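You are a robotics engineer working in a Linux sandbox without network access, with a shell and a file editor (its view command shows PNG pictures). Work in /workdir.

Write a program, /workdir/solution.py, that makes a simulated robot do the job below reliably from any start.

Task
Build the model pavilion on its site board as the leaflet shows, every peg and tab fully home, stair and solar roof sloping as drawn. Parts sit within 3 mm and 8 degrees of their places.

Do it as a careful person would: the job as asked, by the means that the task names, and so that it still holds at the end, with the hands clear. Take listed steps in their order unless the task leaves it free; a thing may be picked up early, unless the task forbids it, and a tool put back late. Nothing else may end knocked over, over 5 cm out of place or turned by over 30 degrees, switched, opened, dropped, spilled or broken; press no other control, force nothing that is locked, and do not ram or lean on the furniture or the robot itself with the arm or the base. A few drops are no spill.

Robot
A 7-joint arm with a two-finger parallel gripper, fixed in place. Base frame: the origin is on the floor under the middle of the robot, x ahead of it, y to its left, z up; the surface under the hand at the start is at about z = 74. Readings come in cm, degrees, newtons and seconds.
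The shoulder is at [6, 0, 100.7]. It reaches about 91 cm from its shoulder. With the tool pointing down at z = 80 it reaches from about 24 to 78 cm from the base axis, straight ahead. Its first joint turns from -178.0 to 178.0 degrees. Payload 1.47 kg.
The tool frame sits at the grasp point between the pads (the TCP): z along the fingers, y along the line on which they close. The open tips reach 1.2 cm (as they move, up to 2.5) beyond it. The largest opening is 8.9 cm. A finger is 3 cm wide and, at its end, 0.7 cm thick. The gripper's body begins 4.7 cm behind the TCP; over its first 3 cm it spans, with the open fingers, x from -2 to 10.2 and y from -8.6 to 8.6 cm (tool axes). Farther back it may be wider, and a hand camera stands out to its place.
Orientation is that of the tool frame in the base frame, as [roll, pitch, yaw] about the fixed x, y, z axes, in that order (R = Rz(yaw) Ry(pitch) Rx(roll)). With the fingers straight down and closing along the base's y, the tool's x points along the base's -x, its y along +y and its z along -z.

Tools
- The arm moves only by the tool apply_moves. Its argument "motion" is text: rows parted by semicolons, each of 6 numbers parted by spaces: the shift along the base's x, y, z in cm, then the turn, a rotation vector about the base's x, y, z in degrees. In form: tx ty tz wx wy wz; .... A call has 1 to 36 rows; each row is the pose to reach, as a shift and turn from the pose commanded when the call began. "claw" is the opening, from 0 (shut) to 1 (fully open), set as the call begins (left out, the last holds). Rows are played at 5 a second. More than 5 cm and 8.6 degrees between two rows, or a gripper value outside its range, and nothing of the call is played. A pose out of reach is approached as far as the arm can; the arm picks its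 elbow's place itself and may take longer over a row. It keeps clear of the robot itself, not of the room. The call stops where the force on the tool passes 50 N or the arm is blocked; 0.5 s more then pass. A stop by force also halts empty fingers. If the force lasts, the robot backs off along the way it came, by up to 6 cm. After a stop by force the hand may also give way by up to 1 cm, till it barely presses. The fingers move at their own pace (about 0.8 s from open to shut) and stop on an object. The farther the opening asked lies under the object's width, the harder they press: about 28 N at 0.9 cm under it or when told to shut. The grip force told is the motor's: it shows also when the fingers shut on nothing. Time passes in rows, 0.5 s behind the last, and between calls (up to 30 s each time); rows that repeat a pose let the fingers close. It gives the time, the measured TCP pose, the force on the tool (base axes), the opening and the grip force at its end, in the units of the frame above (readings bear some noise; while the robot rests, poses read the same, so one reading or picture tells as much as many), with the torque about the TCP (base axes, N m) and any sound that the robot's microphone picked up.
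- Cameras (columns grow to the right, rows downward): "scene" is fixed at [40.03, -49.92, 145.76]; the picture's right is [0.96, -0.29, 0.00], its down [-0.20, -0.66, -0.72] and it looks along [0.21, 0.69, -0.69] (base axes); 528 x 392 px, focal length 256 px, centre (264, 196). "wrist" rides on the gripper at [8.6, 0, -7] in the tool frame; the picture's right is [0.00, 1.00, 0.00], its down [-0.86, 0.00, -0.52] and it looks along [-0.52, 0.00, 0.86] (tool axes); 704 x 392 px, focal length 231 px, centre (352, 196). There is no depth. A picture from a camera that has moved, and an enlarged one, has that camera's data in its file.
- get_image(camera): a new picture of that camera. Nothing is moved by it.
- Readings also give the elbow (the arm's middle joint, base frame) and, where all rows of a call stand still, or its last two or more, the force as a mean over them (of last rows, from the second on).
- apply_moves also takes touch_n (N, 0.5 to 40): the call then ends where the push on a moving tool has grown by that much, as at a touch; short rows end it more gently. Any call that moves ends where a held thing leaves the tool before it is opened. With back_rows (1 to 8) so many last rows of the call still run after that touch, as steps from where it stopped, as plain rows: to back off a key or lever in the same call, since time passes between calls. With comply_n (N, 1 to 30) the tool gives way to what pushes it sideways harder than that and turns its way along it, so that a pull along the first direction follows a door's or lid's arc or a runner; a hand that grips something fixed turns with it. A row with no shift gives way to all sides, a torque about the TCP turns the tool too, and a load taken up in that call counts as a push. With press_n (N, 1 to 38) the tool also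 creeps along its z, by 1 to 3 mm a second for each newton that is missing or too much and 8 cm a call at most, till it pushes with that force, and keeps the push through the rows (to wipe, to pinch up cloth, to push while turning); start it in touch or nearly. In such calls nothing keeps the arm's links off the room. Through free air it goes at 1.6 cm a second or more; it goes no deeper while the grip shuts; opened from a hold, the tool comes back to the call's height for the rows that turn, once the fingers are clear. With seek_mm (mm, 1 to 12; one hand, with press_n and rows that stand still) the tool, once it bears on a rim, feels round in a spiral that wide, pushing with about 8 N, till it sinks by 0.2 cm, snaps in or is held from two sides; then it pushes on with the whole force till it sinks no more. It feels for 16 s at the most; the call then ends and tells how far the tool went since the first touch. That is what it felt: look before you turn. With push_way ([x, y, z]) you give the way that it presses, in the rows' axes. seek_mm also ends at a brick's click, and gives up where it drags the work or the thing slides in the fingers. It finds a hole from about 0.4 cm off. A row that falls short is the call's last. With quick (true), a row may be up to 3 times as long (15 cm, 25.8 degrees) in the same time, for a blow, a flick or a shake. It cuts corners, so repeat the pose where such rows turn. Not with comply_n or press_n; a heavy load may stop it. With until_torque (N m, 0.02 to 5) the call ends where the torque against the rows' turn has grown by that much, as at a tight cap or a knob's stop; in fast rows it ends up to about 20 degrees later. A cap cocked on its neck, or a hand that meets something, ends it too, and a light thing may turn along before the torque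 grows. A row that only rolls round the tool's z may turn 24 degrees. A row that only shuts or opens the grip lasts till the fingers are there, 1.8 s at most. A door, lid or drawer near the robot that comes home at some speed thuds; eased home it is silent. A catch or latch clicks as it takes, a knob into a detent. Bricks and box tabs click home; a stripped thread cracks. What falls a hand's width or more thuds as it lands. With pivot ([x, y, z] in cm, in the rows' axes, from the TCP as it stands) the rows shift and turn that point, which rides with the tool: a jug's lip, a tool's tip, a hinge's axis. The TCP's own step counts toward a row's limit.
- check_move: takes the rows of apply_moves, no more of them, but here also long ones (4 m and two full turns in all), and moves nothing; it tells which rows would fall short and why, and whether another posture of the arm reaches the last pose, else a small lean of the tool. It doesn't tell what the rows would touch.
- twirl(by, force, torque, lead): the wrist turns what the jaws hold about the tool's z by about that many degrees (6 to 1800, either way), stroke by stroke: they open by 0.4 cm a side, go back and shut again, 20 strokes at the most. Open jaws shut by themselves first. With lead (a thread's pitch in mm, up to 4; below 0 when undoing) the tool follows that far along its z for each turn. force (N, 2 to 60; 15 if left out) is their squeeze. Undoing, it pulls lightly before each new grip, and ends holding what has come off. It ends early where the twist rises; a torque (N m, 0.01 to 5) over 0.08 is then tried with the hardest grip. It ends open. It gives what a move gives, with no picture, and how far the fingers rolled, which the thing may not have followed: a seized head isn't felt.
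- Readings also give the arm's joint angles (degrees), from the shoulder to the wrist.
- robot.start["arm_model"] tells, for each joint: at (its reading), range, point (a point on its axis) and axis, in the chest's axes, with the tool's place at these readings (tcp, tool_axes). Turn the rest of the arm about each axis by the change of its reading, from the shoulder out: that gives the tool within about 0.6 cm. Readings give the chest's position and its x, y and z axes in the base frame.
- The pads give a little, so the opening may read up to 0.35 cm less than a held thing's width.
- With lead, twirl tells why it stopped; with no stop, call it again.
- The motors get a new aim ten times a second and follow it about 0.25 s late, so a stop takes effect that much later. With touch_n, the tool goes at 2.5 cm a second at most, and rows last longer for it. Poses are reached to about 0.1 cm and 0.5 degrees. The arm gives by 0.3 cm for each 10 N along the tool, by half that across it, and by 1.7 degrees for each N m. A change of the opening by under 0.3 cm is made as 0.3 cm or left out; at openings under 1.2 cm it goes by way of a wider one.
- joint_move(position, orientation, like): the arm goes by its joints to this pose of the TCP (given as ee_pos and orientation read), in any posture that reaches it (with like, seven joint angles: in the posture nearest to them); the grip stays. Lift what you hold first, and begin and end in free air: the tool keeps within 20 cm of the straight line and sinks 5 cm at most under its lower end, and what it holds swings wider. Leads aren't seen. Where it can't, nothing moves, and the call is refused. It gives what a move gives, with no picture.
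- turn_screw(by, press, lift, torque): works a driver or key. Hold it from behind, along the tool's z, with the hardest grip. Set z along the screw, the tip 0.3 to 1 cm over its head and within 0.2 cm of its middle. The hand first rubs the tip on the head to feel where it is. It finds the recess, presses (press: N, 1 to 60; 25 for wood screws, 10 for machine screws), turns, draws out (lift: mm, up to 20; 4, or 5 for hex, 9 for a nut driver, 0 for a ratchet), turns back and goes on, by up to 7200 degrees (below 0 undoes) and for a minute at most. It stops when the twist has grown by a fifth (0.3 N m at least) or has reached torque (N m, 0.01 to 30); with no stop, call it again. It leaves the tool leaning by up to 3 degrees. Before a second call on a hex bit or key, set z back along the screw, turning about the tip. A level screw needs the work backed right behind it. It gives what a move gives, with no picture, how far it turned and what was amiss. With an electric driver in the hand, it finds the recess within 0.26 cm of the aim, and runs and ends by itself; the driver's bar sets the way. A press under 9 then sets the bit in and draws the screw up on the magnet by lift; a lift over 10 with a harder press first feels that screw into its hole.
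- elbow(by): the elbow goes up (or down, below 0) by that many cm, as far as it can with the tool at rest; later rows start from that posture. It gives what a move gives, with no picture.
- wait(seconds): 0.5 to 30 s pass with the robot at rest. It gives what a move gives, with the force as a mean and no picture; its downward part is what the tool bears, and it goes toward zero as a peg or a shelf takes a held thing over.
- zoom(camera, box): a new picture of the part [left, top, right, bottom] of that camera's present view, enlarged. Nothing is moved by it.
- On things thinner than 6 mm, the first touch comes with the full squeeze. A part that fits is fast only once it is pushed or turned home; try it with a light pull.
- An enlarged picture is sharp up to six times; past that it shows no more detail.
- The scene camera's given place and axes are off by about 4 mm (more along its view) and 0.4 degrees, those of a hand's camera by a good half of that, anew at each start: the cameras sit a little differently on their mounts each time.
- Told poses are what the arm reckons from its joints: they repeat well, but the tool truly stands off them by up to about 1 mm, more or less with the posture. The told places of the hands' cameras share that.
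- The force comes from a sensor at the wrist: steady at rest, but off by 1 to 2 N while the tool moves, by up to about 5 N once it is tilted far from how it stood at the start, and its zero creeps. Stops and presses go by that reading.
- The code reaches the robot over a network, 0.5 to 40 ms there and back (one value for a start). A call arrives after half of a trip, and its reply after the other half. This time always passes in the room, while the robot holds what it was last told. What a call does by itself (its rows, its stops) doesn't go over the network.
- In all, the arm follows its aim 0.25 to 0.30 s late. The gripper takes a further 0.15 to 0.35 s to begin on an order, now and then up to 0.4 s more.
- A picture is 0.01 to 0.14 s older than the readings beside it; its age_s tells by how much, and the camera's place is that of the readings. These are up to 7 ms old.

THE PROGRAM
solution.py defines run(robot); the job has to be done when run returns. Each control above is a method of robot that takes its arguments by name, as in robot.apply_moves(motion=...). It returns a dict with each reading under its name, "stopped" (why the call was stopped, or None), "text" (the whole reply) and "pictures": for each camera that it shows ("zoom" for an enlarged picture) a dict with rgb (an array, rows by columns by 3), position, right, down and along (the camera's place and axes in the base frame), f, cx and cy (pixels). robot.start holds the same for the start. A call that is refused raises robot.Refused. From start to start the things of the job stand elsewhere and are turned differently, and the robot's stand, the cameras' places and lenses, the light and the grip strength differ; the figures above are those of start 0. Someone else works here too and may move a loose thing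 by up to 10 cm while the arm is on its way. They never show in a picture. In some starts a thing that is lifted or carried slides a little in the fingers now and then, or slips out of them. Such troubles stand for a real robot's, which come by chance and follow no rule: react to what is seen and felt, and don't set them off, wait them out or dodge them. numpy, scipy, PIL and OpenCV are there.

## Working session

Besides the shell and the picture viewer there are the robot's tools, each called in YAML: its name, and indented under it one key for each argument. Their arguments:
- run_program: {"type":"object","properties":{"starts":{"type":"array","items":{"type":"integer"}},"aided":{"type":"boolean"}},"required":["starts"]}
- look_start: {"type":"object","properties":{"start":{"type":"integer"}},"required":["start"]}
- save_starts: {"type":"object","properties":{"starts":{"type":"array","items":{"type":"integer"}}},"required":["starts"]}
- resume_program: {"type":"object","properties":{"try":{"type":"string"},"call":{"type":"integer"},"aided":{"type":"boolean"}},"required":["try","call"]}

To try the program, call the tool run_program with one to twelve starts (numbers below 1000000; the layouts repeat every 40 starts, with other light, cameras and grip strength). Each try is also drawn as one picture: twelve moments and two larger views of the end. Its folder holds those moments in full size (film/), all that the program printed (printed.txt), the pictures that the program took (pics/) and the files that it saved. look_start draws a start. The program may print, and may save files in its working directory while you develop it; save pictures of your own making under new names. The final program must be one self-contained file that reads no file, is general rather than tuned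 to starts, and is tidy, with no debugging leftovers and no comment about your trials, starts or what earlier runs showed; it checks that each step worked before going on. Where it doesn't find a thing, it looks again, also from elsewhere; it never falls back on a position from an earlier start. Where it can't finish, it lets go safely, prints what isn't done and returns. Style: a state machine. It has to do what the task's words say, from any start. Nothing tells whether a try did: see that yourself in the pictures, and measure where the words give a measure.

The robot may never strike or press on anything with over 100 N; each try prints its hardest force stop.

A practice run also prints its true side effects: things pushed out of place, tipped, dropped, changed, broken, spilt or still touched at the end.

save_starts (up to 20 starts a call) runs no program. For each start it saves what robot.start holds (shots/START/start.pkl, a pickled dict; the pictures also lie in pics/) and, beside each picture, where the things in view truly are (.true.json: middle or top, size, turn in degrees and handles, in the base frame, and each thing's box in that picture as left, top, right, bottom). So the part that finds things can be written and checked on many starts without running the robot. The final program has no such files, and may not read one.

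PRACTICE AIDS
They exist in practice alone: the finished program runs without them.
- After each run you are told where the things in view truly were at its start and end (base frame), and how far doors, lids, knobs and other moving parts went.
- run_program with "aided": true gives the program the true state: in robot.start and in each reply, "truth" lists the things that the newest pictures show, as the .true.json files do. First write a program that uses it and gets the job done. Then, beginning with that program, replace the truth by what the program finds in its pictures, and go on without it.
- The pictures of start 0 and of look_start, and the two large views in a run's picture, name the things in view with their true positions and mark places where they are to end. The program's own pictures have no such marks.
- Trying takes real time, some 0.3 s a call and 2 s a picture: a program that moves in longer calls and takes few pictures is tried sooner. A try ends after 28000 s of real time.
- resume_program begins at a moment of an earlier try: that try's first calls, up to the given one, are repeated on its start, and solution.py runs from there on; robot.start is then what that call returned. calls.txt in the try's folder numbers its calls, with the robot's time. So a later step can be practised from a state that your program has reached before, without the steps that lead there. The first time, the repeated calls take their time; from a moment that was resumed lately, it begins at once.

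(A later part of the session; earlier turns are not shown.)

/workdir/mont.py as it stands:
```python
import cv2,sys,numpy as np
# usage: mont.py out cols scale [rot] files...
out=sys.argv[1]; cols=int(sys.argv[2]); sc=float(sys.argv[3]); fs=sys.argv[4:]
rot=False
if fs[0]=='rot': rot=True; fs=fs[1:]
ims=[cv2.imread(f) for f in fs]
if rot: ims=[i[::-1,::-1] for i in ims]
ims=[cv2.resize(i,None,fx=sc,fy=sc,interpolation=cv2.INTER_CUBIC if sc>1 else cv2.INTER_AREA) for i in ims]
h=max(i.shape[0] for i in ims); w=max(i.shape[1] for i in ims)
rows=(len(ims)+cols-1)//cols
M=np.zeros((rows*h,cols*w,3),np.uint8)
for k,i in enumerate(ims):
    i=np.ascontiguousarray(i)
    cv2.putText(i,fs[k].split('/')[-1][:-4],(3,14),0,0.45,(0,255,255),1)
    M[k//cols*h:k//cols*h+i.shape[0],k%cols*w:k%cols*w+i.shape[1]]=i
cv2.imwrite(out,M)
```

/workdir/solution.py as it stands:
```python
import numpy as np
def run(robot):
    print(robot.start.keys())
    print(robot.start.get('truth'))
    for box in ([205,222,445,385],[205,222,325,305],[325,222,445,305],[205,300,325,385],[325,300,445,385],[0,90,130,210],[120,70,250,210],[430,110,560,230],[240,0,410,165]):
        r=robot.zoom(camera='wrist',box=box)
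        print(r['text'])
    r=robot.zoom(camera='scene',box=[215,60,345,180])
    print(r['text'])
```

View /workdir/tmp/a.png

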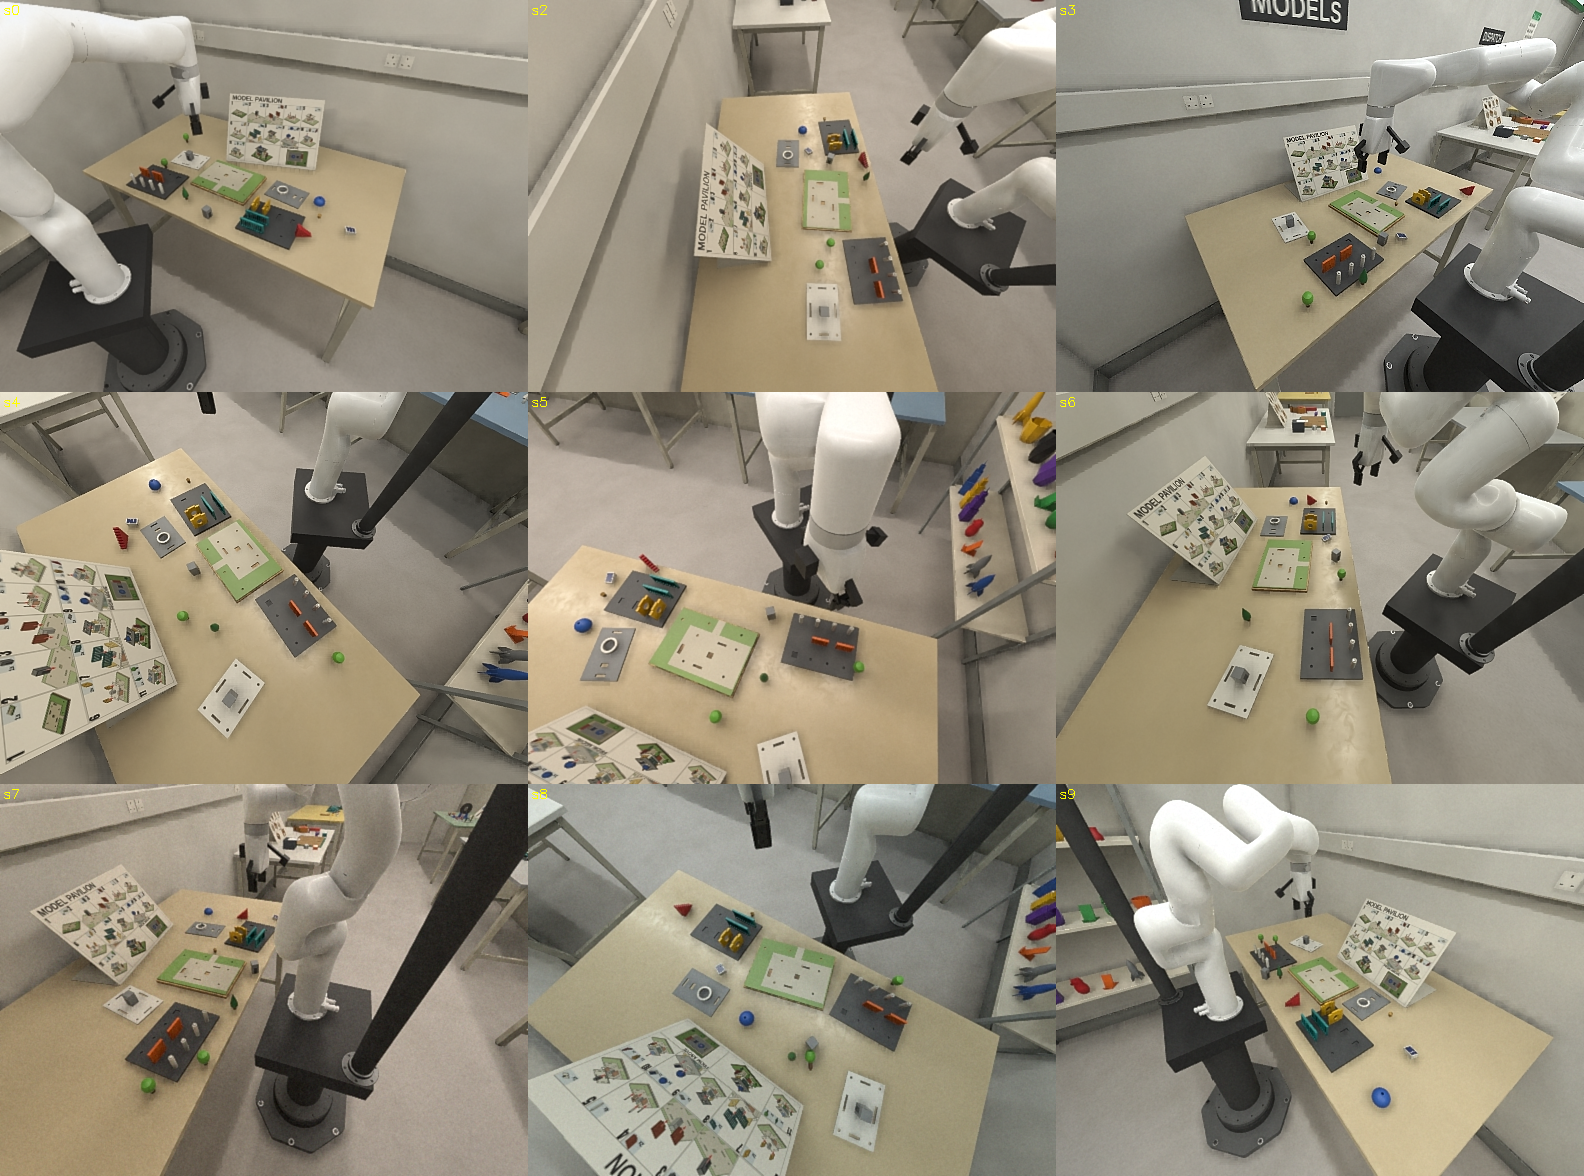

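View /workdir/tmp/b.png

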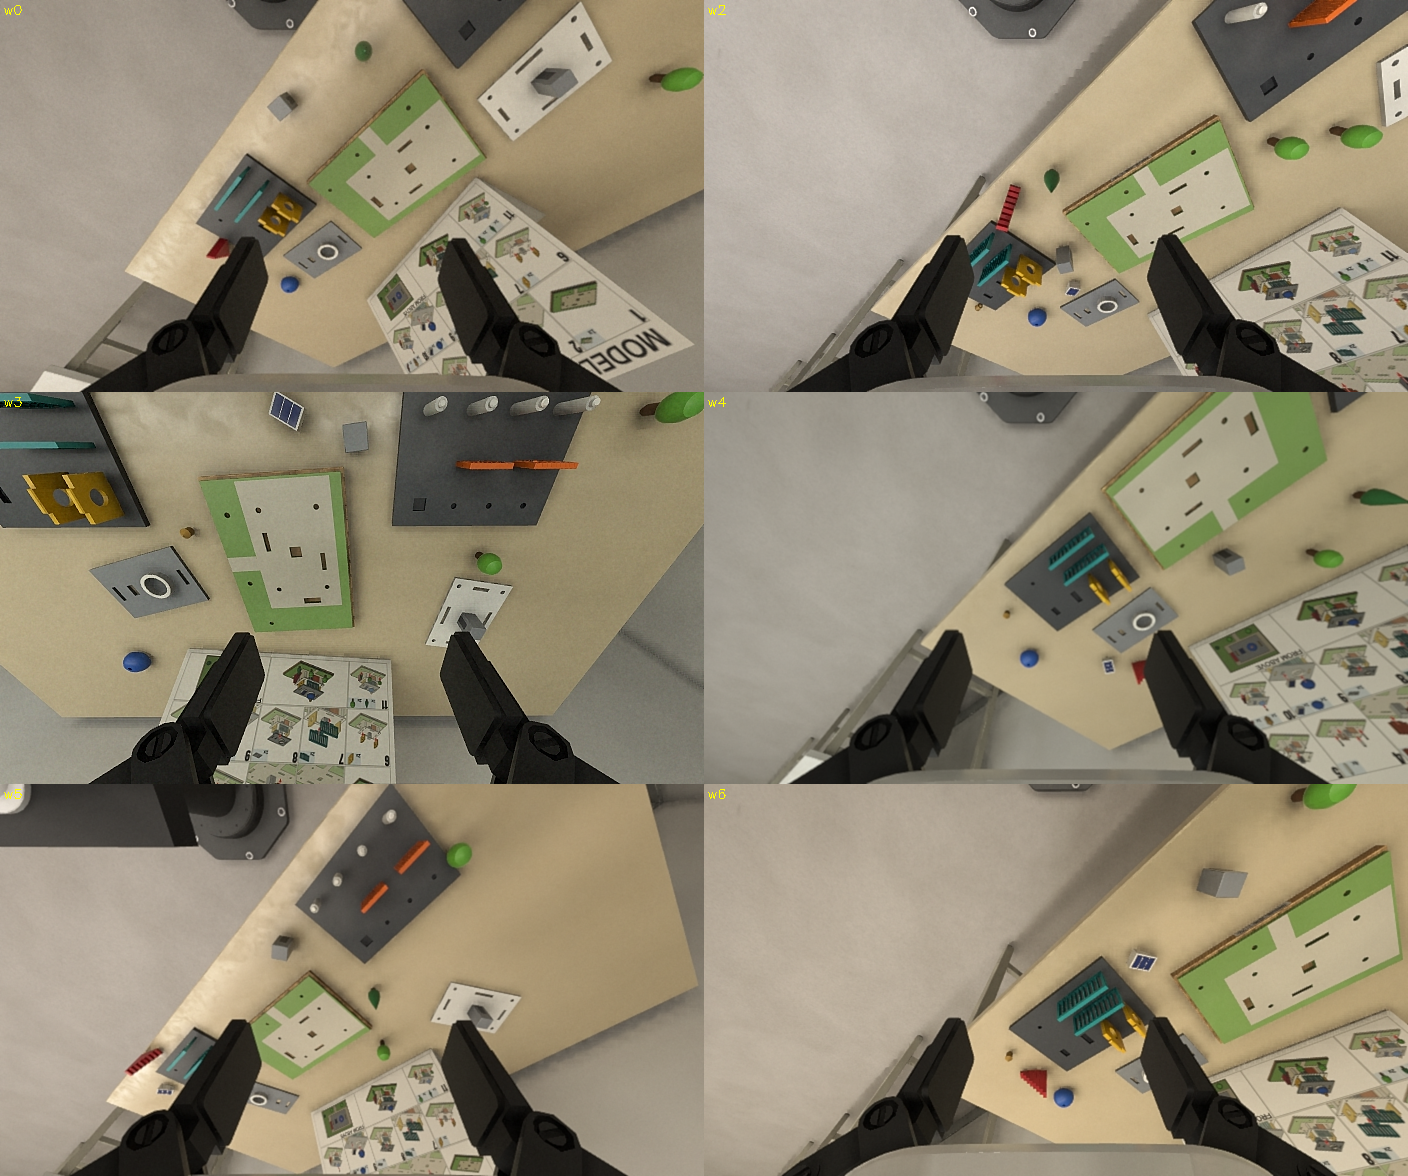

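```bash
cd /workdir; cat > xlib.py <<'EOF'
import numpy as np, time, pickle
from scipy.spatial.transform import Rotation as Ro
def Rof(o): return Ro.from_euler('xyz',o,degrees=True).as_matrix()
def Rz(a): return Ro.from_euler('z',a,degrees=True).as_matrix()
def Ry(a): return Ro.from_euler('y',a,degrees=True).as_matrix()
def Rx(a): return Ro.from_euler('x',a,degrees=True).as_matrix()
DOWN=np.diag([-1.,1,-1])
def tool(yaw,pitch=0): return Rz(yaw)@Ry(-pitch)@DOWN   # pitch>0: fingers lean outward (+x)
CAM=np.array([8.6,0,-7.]); CAL=np.array([-0.516,0,0.856])
class A:
    def __init__(s,robot): s.r=robot; s.last=robot.start
    @property
    def p(s): return np.array(s.last['ee_pos'],float)
    @property
    def R(s): return Rof(s.last['orientation'])
    def call(s,name,**k):
        t=time.time(); r=getattr(s.r,name)(**k)
        if 'ee_pos' in r: s.last=r
        print(name,{a:b for a,b in k.items() if a!='motion'},'%.1fs'%(time.time()-t),list(r.get('pictures',{}).keys()), r.get('ee_pos'),r.get('orientation'),r.get('contact_force'),r.get('width'),r.get('joint angles'),r.get('stopped'))
        return r
    def go(s,p,R=None,step=4.0,hold=1,**k):
        R=s.R if R is None else R
        d=np.array(p,float)-s.p; w=Ro.from_matrix(R@s.R.T).as_rotvec(degrees=True)
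        n=int(max(1,np.ceil(np.linalg.norm(d)/step),np.ceil(np.linalg.norm(w)/8)))
        rows=[np.r_[d,w]*(i+1)/n for i in range(n)]+[np.r_[d,w]]*hold
        return s.call('apply_moves',motion=';'.join(' '.join('%.4f'%v for v in r) for r in rows),**k)
    def look(s,pt,dist,yaw,pitch=0):
        R=tool(yaw,pitch); c=np.array(pt,float)-R@CAL*dist
        return s.go(c-R@CAM,R)
    def zoom(s,pt,half,cam='wrist',pic=None):
        P=pic or s.last['pictures'][cam]
        d=np.array(pt,float)-P['position']; z=d@P['along']
        u=P['cx']+P['f']*(d@P['right'])/z; v=P['cy']+P['f']*(d@P['down'])/z
        h=half*P['f']/z; w=h*704/392
        return s.call('zoom',camera=cam,box=[int(max(0,u-w)),int(max(0,v-h)),int(min(704,u+w)),int(min(392,v+h))])
EOF
cat > mk.sh <<'EOF'
#!/bin/bash
cat xlib.py $1 > solution.py
EOF
chmod +x mk.sh
cat > e1.py <<'EOF'
def run(robot):
    a=A(robot)
    r=a.look([72,4,87],30,0,20)
    print(r['text'])
    for j in range(3):
        for i in range(3):
            a.call('zoom',camera='wrist',box=[190+i*105,60+j*70,190+i*105+140,60+j*70+78])
    r=a.call('get_image',camera='scene'); print(r.keys(), r['text'])
    print(robot.check_move(motion='50 0 0 0 0 0')['text'])
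    r=a.call('wait',seconds=0.5); print(r['text'])
EOF
./mk.sh e1.py
```

```text
(no output)
```

run_program:
  starts: [1]

```text
start 1: the program ran to its end; ended at 3 s after 13 calls; force stops 0; side effects: none; picture: runs/004_start1/film.png
truly, at the start (base frame, cm): model site board middle [38.5, 2.3, 74.9], turned -3.0 degrees; grey lift core middle [57.6, -8.0, 76.5], turned -46.0 degrees; white column middle [27.5, 36.0, 77.2], turned -90.0 degrees; white column middle [27.5, 31.0, 77.2], turned -90.0 degrees; white column middle [27.5, 26.0, 77.2], turned -90.0 degrees; white column middle [27.5, 21.0, 77.2], turned -90.0 degrees; orange wall middle [33.0, 35.0, 76.9], turned -90.0 degrees; yellow end wall middle [33.3, -21.5, 77.2], turned -91.0 degrees; teal window screen middle [27.5, -25.0, 76.9], turned -91.0 degrees; round tree middle [32.8, 51.6, 76.8], turned -72.0 degrees; orange wall middle [33.0, 27.8, 76.9], turned -90.0 degrees; yellow end wall middle [33.2, -26.0, 77.2], turned -91.0 degrees; teal window screen middle [23.5, -24.9, 76.9], turned -91.0 degrees; round tree middle [33.3, 44.9, 76.8], turned -82.0 degrees; pointed tree middle [48.7, 20.4, 77.5], turned -106.0 degrees; red stair middle [45.7, -38.8, 76.8], turned -160.0 degrees
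truly, at the end (base frame, cm): model site board middle [38.5, 2.3, 74.9], turned -3.0 degrees; grey lift core middle [57.6, -8.0, 76.5], turned -46.0 degrees; white column middle [27.5, 36.0, 77.2], turned -90.0 degrees; white column middle [27.5, 31.0, 77.2], turned -90.0 degrees; white column middle [27.5, 26.0, 77.2], turned -90.0 degrees; white column middle [27.5, 21.0, 77.2], turned -90.0 degrees; orange wall middle [33.0, 35.0, 76.9], turned -90.0 degrees; yellow end wall middle [33.3, -21.5, 77.2], turned -91.0 degrees; teal window screen middle [27.5, -25.0, 76.9], turned -91.0 degrees; round tree middle [32.8, 51.6, 76.8], turned -72.0 degrees; orange wall middle [33.0, 27.8, 76.9], turned -90.0 degrees; yellow end wall middle [33.2, -26.0, 77.2], turned -91.0 degrees; teal window screen middle [23.5, -24.9, 76.9], turned -91.0 degrees; round tree middle [33.3, 44.9, 76.8], turned -82.0 degrees; pointed tree middle [48.7, 20.4, 77.5], turned -106.0 degrees; red stair middle [45.7, -38.8, 76.8], turned -160.0 degrees
apply_moves {} 0.7s [] [59.14, 3.98, 102.22] [179.8, 19.9, 179.9] [0.2, -0.2, -0.1] 8.88 [98.9, -39.2, -76.8, 114.8, -51.4, 62.6, -141.1] None
t: 1.6
ee_pos: [59.14, 3.98, 102.22]
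orientation: [179.8, 19.9, 179.9]
contact_force: [0.2, -0.2, -0.1]
moment: [-0.01, -0.04, 0.02]
width: 8.88
grip_force: 0.1
joint angles: [98.9, -39.2, -76.8, 114.8, -51.4, 62.6, -141.1]
elbow: [13.81, -16.59, 124.19]
joints allow a turn about the tool's z of: [340.0, -40.0]
chest position: [-0.0, -0.01, 100.69]
chest axes: [[1.0, 0.0, 0.0], [0.0, 1.0, 0.0], [0.0, 0.0, 1.0]]
zoom {'camera': 'wrist', 'box': [190, 60, 330, 138]} 0.7s ['zoom'] None None None None None None
zoom {'camera': 'wrist', 'box': [295, 60, 435, 138]} 0.3s ['zoom'] None None None None None None
zoom {'camera': 'wrist', 'box': [400, 60, 540, 138]} 0.3s ['zoom'] None None None None None None
zoom {'camera': 'wrist', 'box': [190, 130, 330, 208]} 0.3s ['zoom'] None None None None None None
zoom {'camera': 'wrist', 'box': [295, 130, 435, 208]} 0.3s ['zoom'] None None None None None None
zoom {'camera': 'wrist', 'box': [400, 130, 540, 208]} 0.3s ['zoom'] None None None None None None
zoom {'camera': 'wrist', 'box': [190, 200, 330, 278]} 0.3s ['zoom'] None None None None None None
zoom {'camera': 'wrist', 'box': [295, 200, 435, 278]} 0.3s ['zoom'] None None None None None None
zoom {'camera': 'wrist', 'box': [400, 200, 540, 278]} 0.3s ['zoom'] None None None None None None
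get_image {'camera': 'scene'} 0.3s ['scene'] None None None None None None
dict_keys(['stopped', 'text', 'taken', 'pictures']) taken
would fall short: row 1 (row 1: joint 1 at its end (1 is at the shoulder); short by 26.8 cm and 0.0 degrees; no clear posture reaches the last pose from here)
wait {'seconds': 0.5} 0.5s [] [59.13, 4.0, 102.21] [179.8, 20.0, 179.9] [0.0, 0.0, -0.2] 8.88 [98.8, -39.2, -76.8, 114.9, -51.4, 62.6, -141.1] None
t: 3.0
ee_pos: [59.13, 4.0, 102.21]
orientation: [179.8, 20.0, 179.9]
contact_force: [0.0, 0.0, -0.2]
mean force: [0.13, -0.14, -0.22]
moment: [-0.03, -0.06, 0.02]
width: 8.88
grip_force: 0.0
joint angles: [98.8, -39.2, -76.8, 114.9, -51.4, 62.6, -141.1]
elbow: [13.81, -16.59, 124.19]
chest position: [-0.0, -0.01, 100.69]
chest axes: [[1.0, 0.0, 0.0], [0.0, 1.0, 0.0], [0.0, 0.0, 1.0]]
```

```bash
cd /workdir; P=runs/004_start1/pics; python3 mont.py tmp/a.png 3 0.9 rot $P/00{9,8,7,6,5,4,3,2,1}_zoom.png
```

```text
[ WARN:0@0.096] global loadsave.cpp:275 findDecoder imread_('runs/004_start1/pics/001_zoom.png'): can't open/read file: check file path/integrity
Traceback (most recent call last):
  File "/workdir/mont.py", line 7, in <module>
    if rot: ims=[i[::-1,::-1] for i in ims]
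                 ~^^^^^^^^^^^
TypeError: 'NoneType' object is not subscriptable
```

View /workdir/tmp/a.png

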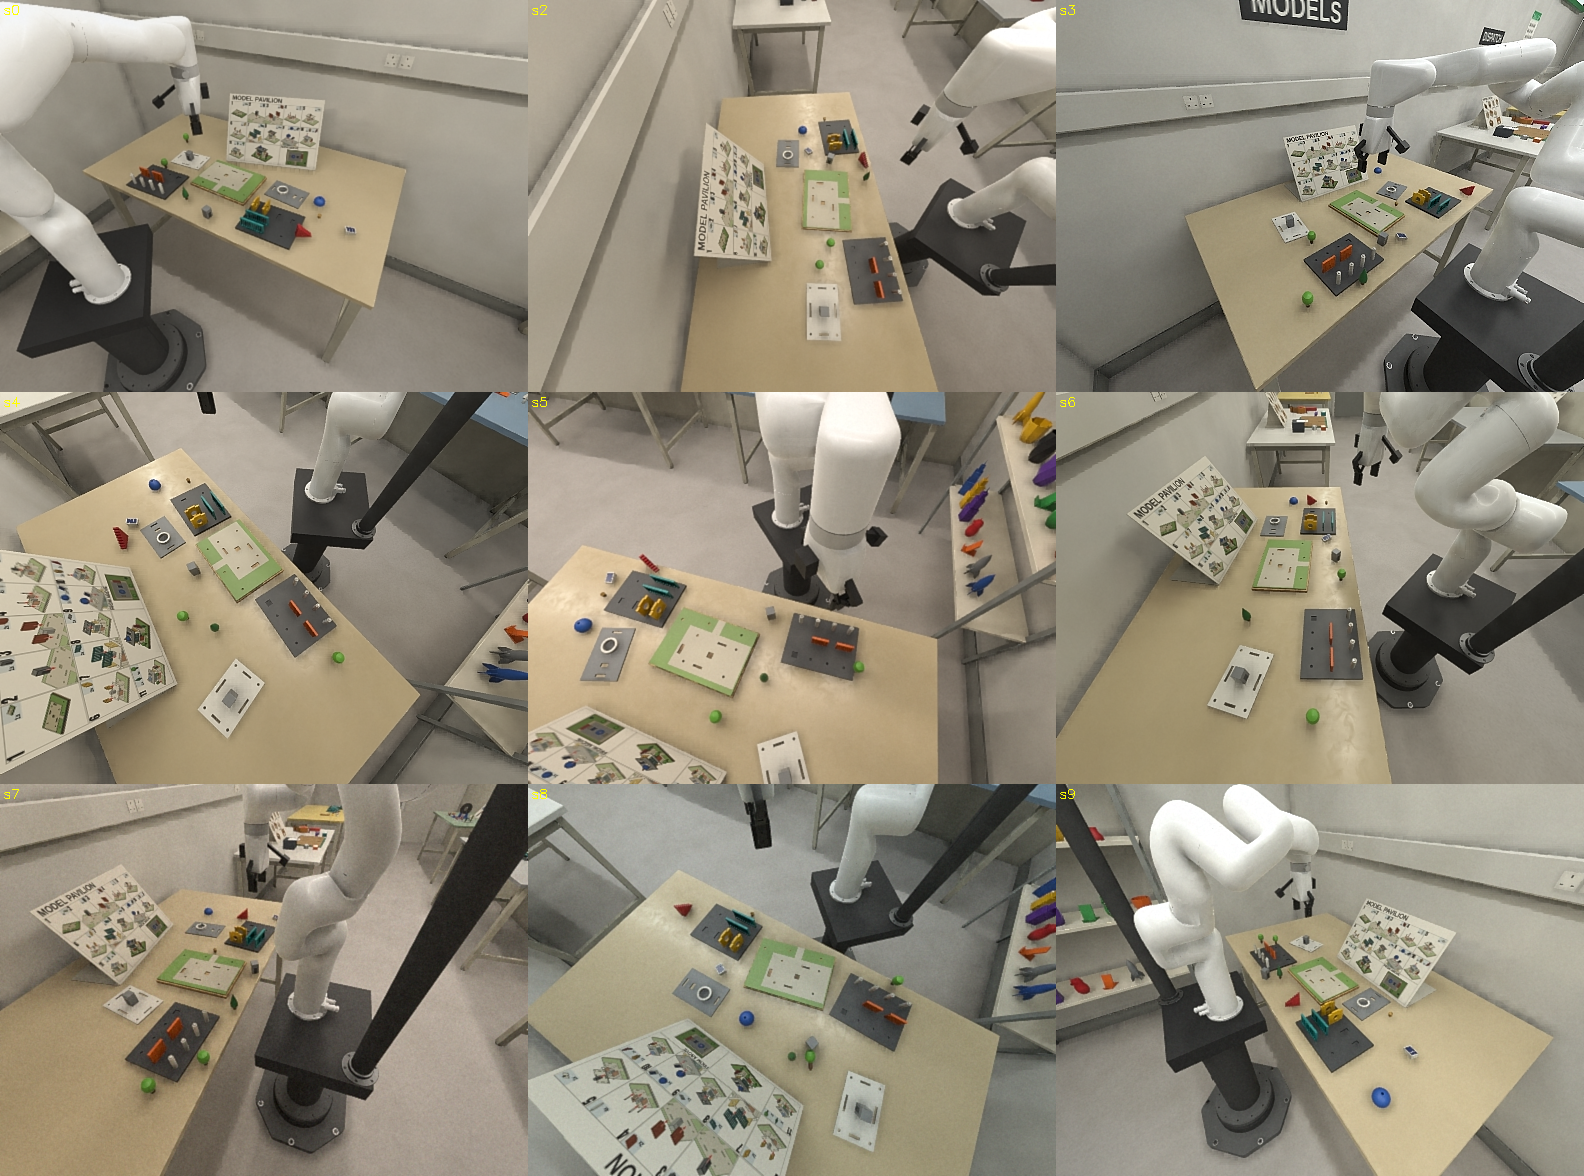

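```bash
cd /workdir; P=runs/004_start1/pics; python3 mont.py tmp/a.png 3 0.9 rot $(ls -r $P/*_zoom.png)
```

```text
(no output)
```

View /workdir/tmp/a.png

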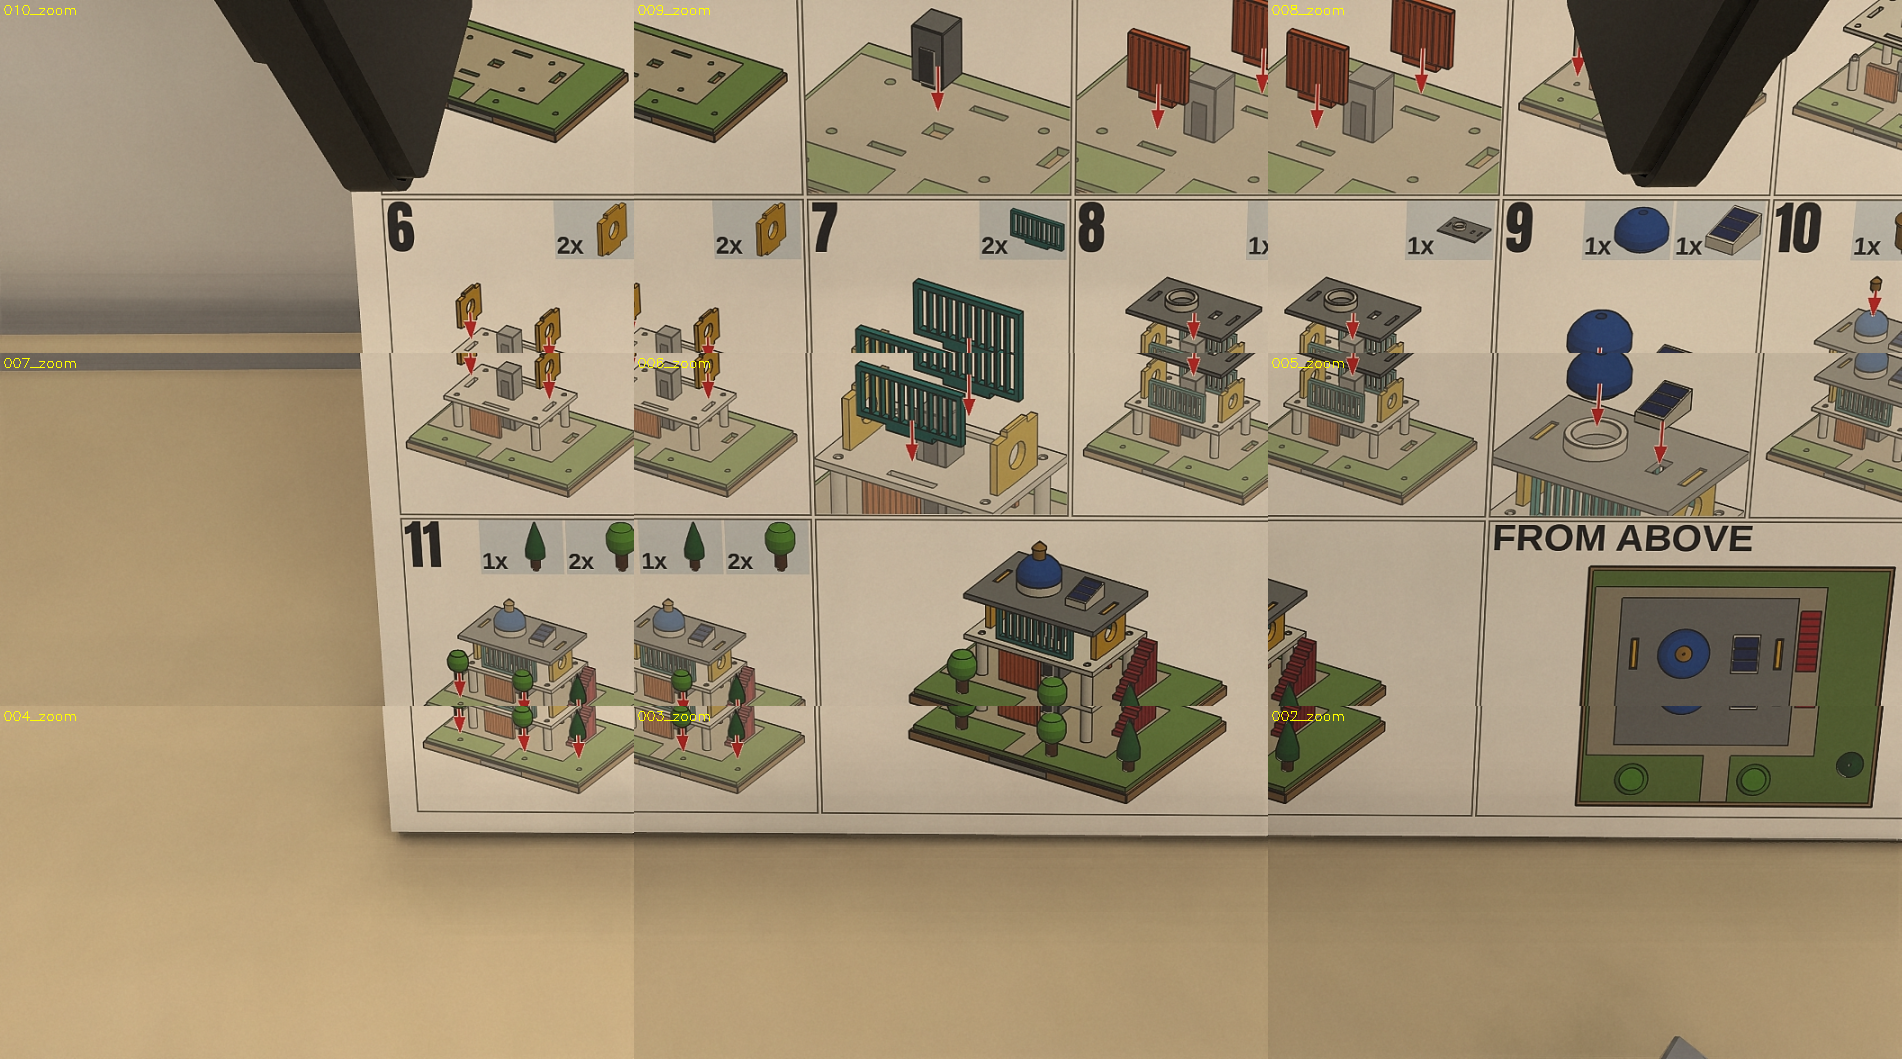

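```bash
cd /workdir; cat >> xlib.py <<'EOF'
class Kin:
    def __init__(s,st):
        m=st['arm_model']; s.q0=np.array(m['at']); s.rng=np.array(m['range']); c=np.array(st['chest position'])
        s.pt=np.array(m['point'])+c; s.ax=np.array(m['axis']); s.ax/=np.linalg.norm(s.ax,axis=1)[:,None]
        s.tcp=np.array(m['tcp'])+c; s.R0=np.array(m['tool_axes']).T
    def fk(s,q):
        R=np.eye(3); t=np.zeros(3); P=[];Ax=[]
        for i in range(7):
            P.append(R@s.pt[i]+t); Ax.append(R@s.ax[i])
            Q=Ro.from_rotvec(s.ax[i]*np.radians(q[i]-s.q0[i])).as_matrix()
            t=t+R@(s.pt[i]-Q@s.pt[i]); R=R@Q
        return R@s.tcp+t,R@s.R0,np.array(P),np.array(Ax)
    def ik(s,p,R,q=None):
        p=np.array(p,float)
        if q is None:
            az=np.degrees(np.arctan2(p[1],p[0]-6)); yaw=np.degrees(np.arctan2(-R[0,1],R[1,1]))
            q=np.array([az,10,0,100,0,90,(az-yaw)%360-180.])
        q=np.array(q,float)
        for it in range(60):
            x,Q,P,Ax=s.fk(q); e=np.r_[p-x,20*Ro.from_matrix(R@Q.T).as_rotvec()]
            J=np.r_[np.cross(Ax,x-P).T,20*Ax.T]; J[:,2]=0
            dq=np.degrees(J.T@np.linalg.solve(J@J.T+0.5*np.eye(6),e)); dq*=min(1,15/max(1e-9,abs(dq).max()))
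            q=np.clip(q+dq,s.rng[:,0]+2,s.rng[:,1]-2)
            if np.linalg.norm(e)<0.02: break
        return q,np.linalg.norm(e)
def jmove(a,p,R):
    K=Kin(a.r.start); q,e=K.ik(p,R)
    print('ik',q.round(1),round(e,2))
    if e>0.5: return None
    try: return a.call('joint_move',position=[float(v) for v in p],orientation=[float(v) for v in Ro.from_matrix(R).as_euler('xyz',degrees=True)],like=[float(v) for v in q])
    except a.r.Refused as ex: print('refused',ex)
def jlook(a,pt,dist,yaw,pitch=0):
    R=tool(yaw,pitch); c=np.array(pt,float)-R@CAL*dist
    return jmove(a,c-R@CAM,R)
def zoomc(a,pt,half):
    R=a.R; P=dict(position=a.p+R@CAM,right=R[:,1],down=R@np.array([-0.856,0,-0.516]),along=R@CAL,f=230.7,cx=352,cy=196)
    return a.zoom(pt,half,pic=P)
EOF
python3 - <<'EOF'
import sys; sys.path.insert(0,'/workdir')
from xlib import *
import json
st=pickle.load(open('/workdir/shots/1/start.pkl','rb'))
P=st['pictures']['wrist']
def bp(u,v,z):
    d=P['along']+P['right']*(u-P['cx'])/P['f']+P['down']*(v-P['cy'])/P['f']
    return (P['position']+d*(z-P['position'][2])/d[2]).round(1)
for n,u,v,z in [('solar',18,149,75.5),('finial',148,84,75),('dome',102,188,75.5),('roof',188,155,74.5),('floor',498,171,74.5)]: print(n,bp(u,v,z))
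K=Kin(st)
for q in ([0]*7,[0,0,0,90,0,90,0]):
    print([x.round(2) for x in K.fk(q)])
for r in (20,25,30,40,60,70,75,80,85,89):
    print(r,[(pt,K.ik([r,0,78],tool(180,-pt))[1].round(2)) for pt in (0,10,20,30,45)],K.ik([r,0,78],tool(180))[0].round())
EOF
```

```text
solar [ 50.3 -49.5  75.5]
finial [ 40.7 -23.9  75. ]
dome [ 57.8 -39.8  75.5]
roof [ 51.9 -22.5  74.5]
floor [55.1 32.1 74.5]
[array([-4.0700e+00,  1.0000e-02,  1.8892e+02]), array([[-1., -0.,  0.],
       [ 0., -1.,  0.],
       [ 0.,  0.,  1.]]), array([[ 6.0000e+00, -1.0000e-02,  1.0069e+02],
       [ 6.0000e+00, -1.0000e-02,  1.0069e+02],
       [ 6.0100e+00, -1.0000e-02,  1.2999e+02],
       [ 1.1260e+01, -1.0000e-02,  1.2999e+02],
       [ 3.5100e+00, -0.0000e+00,  1.6424e+02],
       [ 3.5100e+00, -0.0000e+00,  1.6424e+02],
       [-4.0800e+00, -0.0000e+00,  1.7394e+02]]), array([[ 0.,  0.,  1.],
       [-0.,  1.,  0.],
       [ 0.,  0.,  1.],
       [ 0.,  1., -0.],
       [ 0.,  0.,  1.],
       [ 0.,  1., -0.],
       [ 0.,  0.,  1.]])]
[array([ 53.09,  -0.  , 113.05]), array([[ 1., -0., -0.],
       [-0., -1., -0.],
       [-0.,  0., -1.]]), array([[ 6.0000e+00, -1.0000e-02,  1.0069e+02],
       [ 6.0000e+00, -1.0000e-02,  1.0069e+02],
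       [ 6.0100e+00, -1.0000e-02,  1.2999e+02],
       [ 1.1260e+01, -1.0000e-02,  1.2999e+02],
       [ 4.5510e+01, -1.0000e-02,  1.3774e+02],
       [ 4.5510e+01, -1.0000e-02,  1.3774e+02],
       [ 5.3100e+01, -1.0000e-02,  1.2803e+02]]), array([[ 0.,  0.,  1.],
       [-0.,  1.,  0.],
       [ 0.,  0.,  1.],
       [ 0.,  1., -0.],
       [ 1., -0., -0.],
       [ 0.,  1., -0.],
       [-0., -0., -1.]])]
20 [(0, np.float64(16.64)), (10, np.float64(14.47)), (20, np.float64(15.71)), (30, np.float64(20.14)), (45, np.float64(18.5))] [   0. -114.    0.  179.   -0.   98.    0.]
25 [(0, np.float64(6.42)), (10, np.float64(19.68)), (20, np.float64(17.51)), (30, np.float64(17.31)), (45, np.float64(23.17))] [  0. -40.   0. 179.  -0.  35.   0.]
30 [(0, np.float64(0.02)), (10, np.float64(5.02)), (20, np.float64(23.69)), (30, np.float64(21.95)), (45, np.float64(20.87))] [  0. -21.   0. 175.  -0.  26.  -0.]
40 [(0, np.float64(0.0)), (10, np.float64(0.0)), (20, np.float64(0.0)), (30, np.float64(0.01)), (45, np.float64(0.0))] [  0.  -1.   0. 156.   0.  26.  -0.]
60 [(0, np.float64(0.0)), (10, np.float64(0.0)), (20, np.float64(0.0)), (30, np.float64(0.0)), (45, np.float64(0.0))] [  0.  28.   0. 112.   0.  40.  -0.]
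70 [(0, np.float64(0.01)), (10, np.float64(0.0)), (20, np.float64(0.0)), (30, np.float64(0.01)), (45, np.float64(0.0))] [ 0. 45.  0. 82.  0. 52. -0.]
75 [(0, np.float64(0.0)), (10, np.float64(0.0)), (20, np.float64(0.0)), (30, np.float64(0.0)), (45, np.float64(0.0))] [-0. 58.  0. 61.  0. 62. -0.]
80 [(0, np.float64(1.46)), (10, np.float64(0.0)), (20, np.float64(0.0)), (30, np.float64(0.0)), (45, np.float64(0.02))] [-0. 81.  0. 18.  0. 81. -0.]
85 [(0, np.float64(5.56)), (10, np.float64(2.18)), (20, np.float64(0.0)), (30, np.float64(0.0)), (45, np.float64(0.01))] [-0. 83.  0. 15.  0. 80. -0.]
89 [(0, np.float64(8.85)), (10, np.float64(5.56)), (20, np.float64(2.38)), (30, np.float64(0.0)), (45, np.float64(0.01))] [-0. 84.  0. 13.  0. 78. -0.]
```

```bash
cd /workdir; cat > e2.py <<'EOF'
def run(robot):
    a=A(robot)
    a.look([72,0,89],34,0,25)
    a.call('get_image',camera='wrist')
    for j in range(2):
        for i in range(3):
            a.call('zoom',camera='wrist',box=[180+i*110,130+j*60,180+i*110+117,130+j*60+65])
    a.go([45,0,105],tool(0))
    items=[('solar',[50.3,-49.5,75],2.6),('stair',[45.7,-38.8,76.5],4.2),('dome',[57.8,-39.8,75.5],3),('roof',[51.9,-22.5,74.5],7),('finial',[40.7,-23.9,75],2.2),('yellow',[33.3,-23.5,77],5),('teal',[25.5,-25,77],5.5),
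      ('core',[57.6,-8,76.5],3.6),('ptree',[48.7,20.4,77.5],4.5),('floor',[55.1,32.1,75.5],7.5),('orange',[33,31,77],6),('col',[27.5,28.5,77],4.5),('rtree',[33.3,44.9,77],3.6),('board',[38.5,2.3,75.8],11)]
    log=[]
    for n,p,h in items:
        az=np.degrees(np.arctan2(p[1],p[0]-6))
        views=[(az+180,-31,24),(az+90,0,24),(az-90,0,24),(az+180,0,24),(az+90,32,28),(az-90,32,28)]
        if n in('core','roof','floor','ptree'): views=views[:4]+[(az+20,30,28),(az-20,30,28)]
        if n in('board',): views=[(az+180,-31,32),(az+90,-31,32),(az-90,-31,32),(az+90,0,32),(az-90,0,32),(az+30,10,32)]
        for yaw,pit,d in views:
            r=jlook(a,p,d,yaw,pit)
            if r is None: continue
            a.call('wait',seconds=0.5)
            z=zoomc(a,p,h); log.append((n,yaw,pit,z['pictures']['zoom'],{k:v for k,v in a.last.items() if k!='pictures'}))
            if pit>20: a.go(a.p+[0,0,10])
    pickle.dump(log,open('survey1.pkl','wb'))
EOF
sed -i 's/^        print(name,/        if VERB: print(name,/; s/^    print(.ik.,q.round(1),round(e,2))/    if e>0.5: print("ik fail",np.round(p,1),round(e,2))/; s/^DOWN=/VERB=False\nDOWN=/' xlib.py; ./mk.sh e2.py
```

```text
(no output)
```

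run_program:
  starts: [1]

```text
start 1: the program ran to its end; ended at 372 s after 282 calls; force stops 0; side effects: none; picture: runs/005_start1/film.png
truly, at the start (base frame, cm): model site board middle [38.5, 2.3, 74.9], turned -3.0 degrees; grey lift core middle [57.6, -8.0, 76.5], turned -46.0 degrees; white column middle [27.5, 36.0, 77.2], turned -90.0 degrees; white column middle [27.5, 31.0, 77.2], turned -90.0 degrees; white column middle [27.5, 26.0, 77.2], turned -90.0 degrees; white column middle [27.5, 21.0, 77.2], turned -90.0 degrees; orange wall middle [33.0, 35.0, 76.9], turned -90.0 degrees; yellow end wall middle [33.3, -21.5, 77.2], turned -91.0 degrees; teal window screen middle [27.5, -25.0, 76.9], turned -91.0 degrees; round tree middle [32.8, 51.6, 76.8], turned -72.0 degrees; orange wall middle [33.0, 27.8, 76.9], turned -90.0 degrees; yellow end wall middle [33.2, -26.0, 77.2], turned -91.0 degrees; teal window screen middle [23.5, -24.9, 76.9], turned -91.0 degrees; round tree middle [33.3, 44.9, 76.8], turned -82.0 degrees; pointed tree middle [48.7, 20.4, 77.5], turned -106.0 degrees; red stair middle [45.7, -38.8, 76.8], turned -160.0 degrees
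truly, at the end (base frame, cm): model site board middle [38.5, 2.3, 74.9], turned -3.0 degrees; grey lift core middle [57.6, -8.0, 76.5], turned -46.0 degrees; white column middle [27.5, 36.0, 77.2], turned -90.0 degrees; white column middle [27.5, 31.0, 77.2], turned -90.0 degrees; white column middle [27.5, 26.0, 77.2], turned -90.0 degrees; white column middle [27.5, 21.0, 77.2], turned -90.0 degrees; orange wall middle [33.0, 35.0, 76.9], turned -90.0 degrees; yellow end wall middle [33.3, -21.5, 77.2], turned -91.0 degrees; teal window screen middle [27.5, -25.0, 76.9], turned -91.0 degrees; round tree middle [32.8, 51.6, 76.8], turned -72.0 degrees; orange wall middle [33.0, 27.8, 76.9], turned -90.0 degrees; yellow end wall middle [33.2, -26.0, 77.2], turned -91.0 degrees; teal window screen middle [23.5, -24.9, 76.9], turned -91.0 degrees; round tree middle [33.3, 44.9, 76.8], turned -82.0 degrees; pointed tree middle [48.7, 20.4, 77.5], turned -106.0 degrees; gold lantern middle [40.6, -23.5, 75.2], turned -91.0 degrees
refused it found no way there; nothing moved
ik fail [ 23.2 -22.1  90.6] 7.21
```

```bash
cd /workdir; ls runs/005_start1; cat > sv.py <<'EOF'
import pickle,sys,cv2,numpy as np
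L=pickle.load(open('runs/005_start1/survey1.pkl','rb'))
names=sys.argv[2:]
rows=[]
for n in names:
    ims=[]
    for i,(m,yaw,pit,P,r) in enumerate(L):
        if m!=n: continue
        im=P['rgb'][::-1,::-1,::-1][:,102:602].copy()
        cv2.putText(im,f'{i} {m} y{yaw:.0f} p{pit}',(3,14),0,0.5,(0,0,0),1)
        ims.append(cv2.resize(im,(320,251),interpolation=cv2.INTER_AREA))
    while len(ims)<6: ims.append(ims[0]*0)
    rows.append(np.hstack(ims))
cv2.imwrite(sys.argv[1],np.vstack(rows))
EOF
python3 sv.py tmp/a.png solar stair dome finial core; python3 sv.py tmp/b.png yellow teal orange col; python3 sv.py tmp/c.png ptree rtree roof floor board;  P=runs/005_start1/pics; python3 mont.py tmp/d.png 3 0.8 rot $(ls $P/*_zoom.png | head -6 | tac)
```

```text
calls.txt
film
film.png
pics
printed.txt
solution.py
survey1.pkl
```

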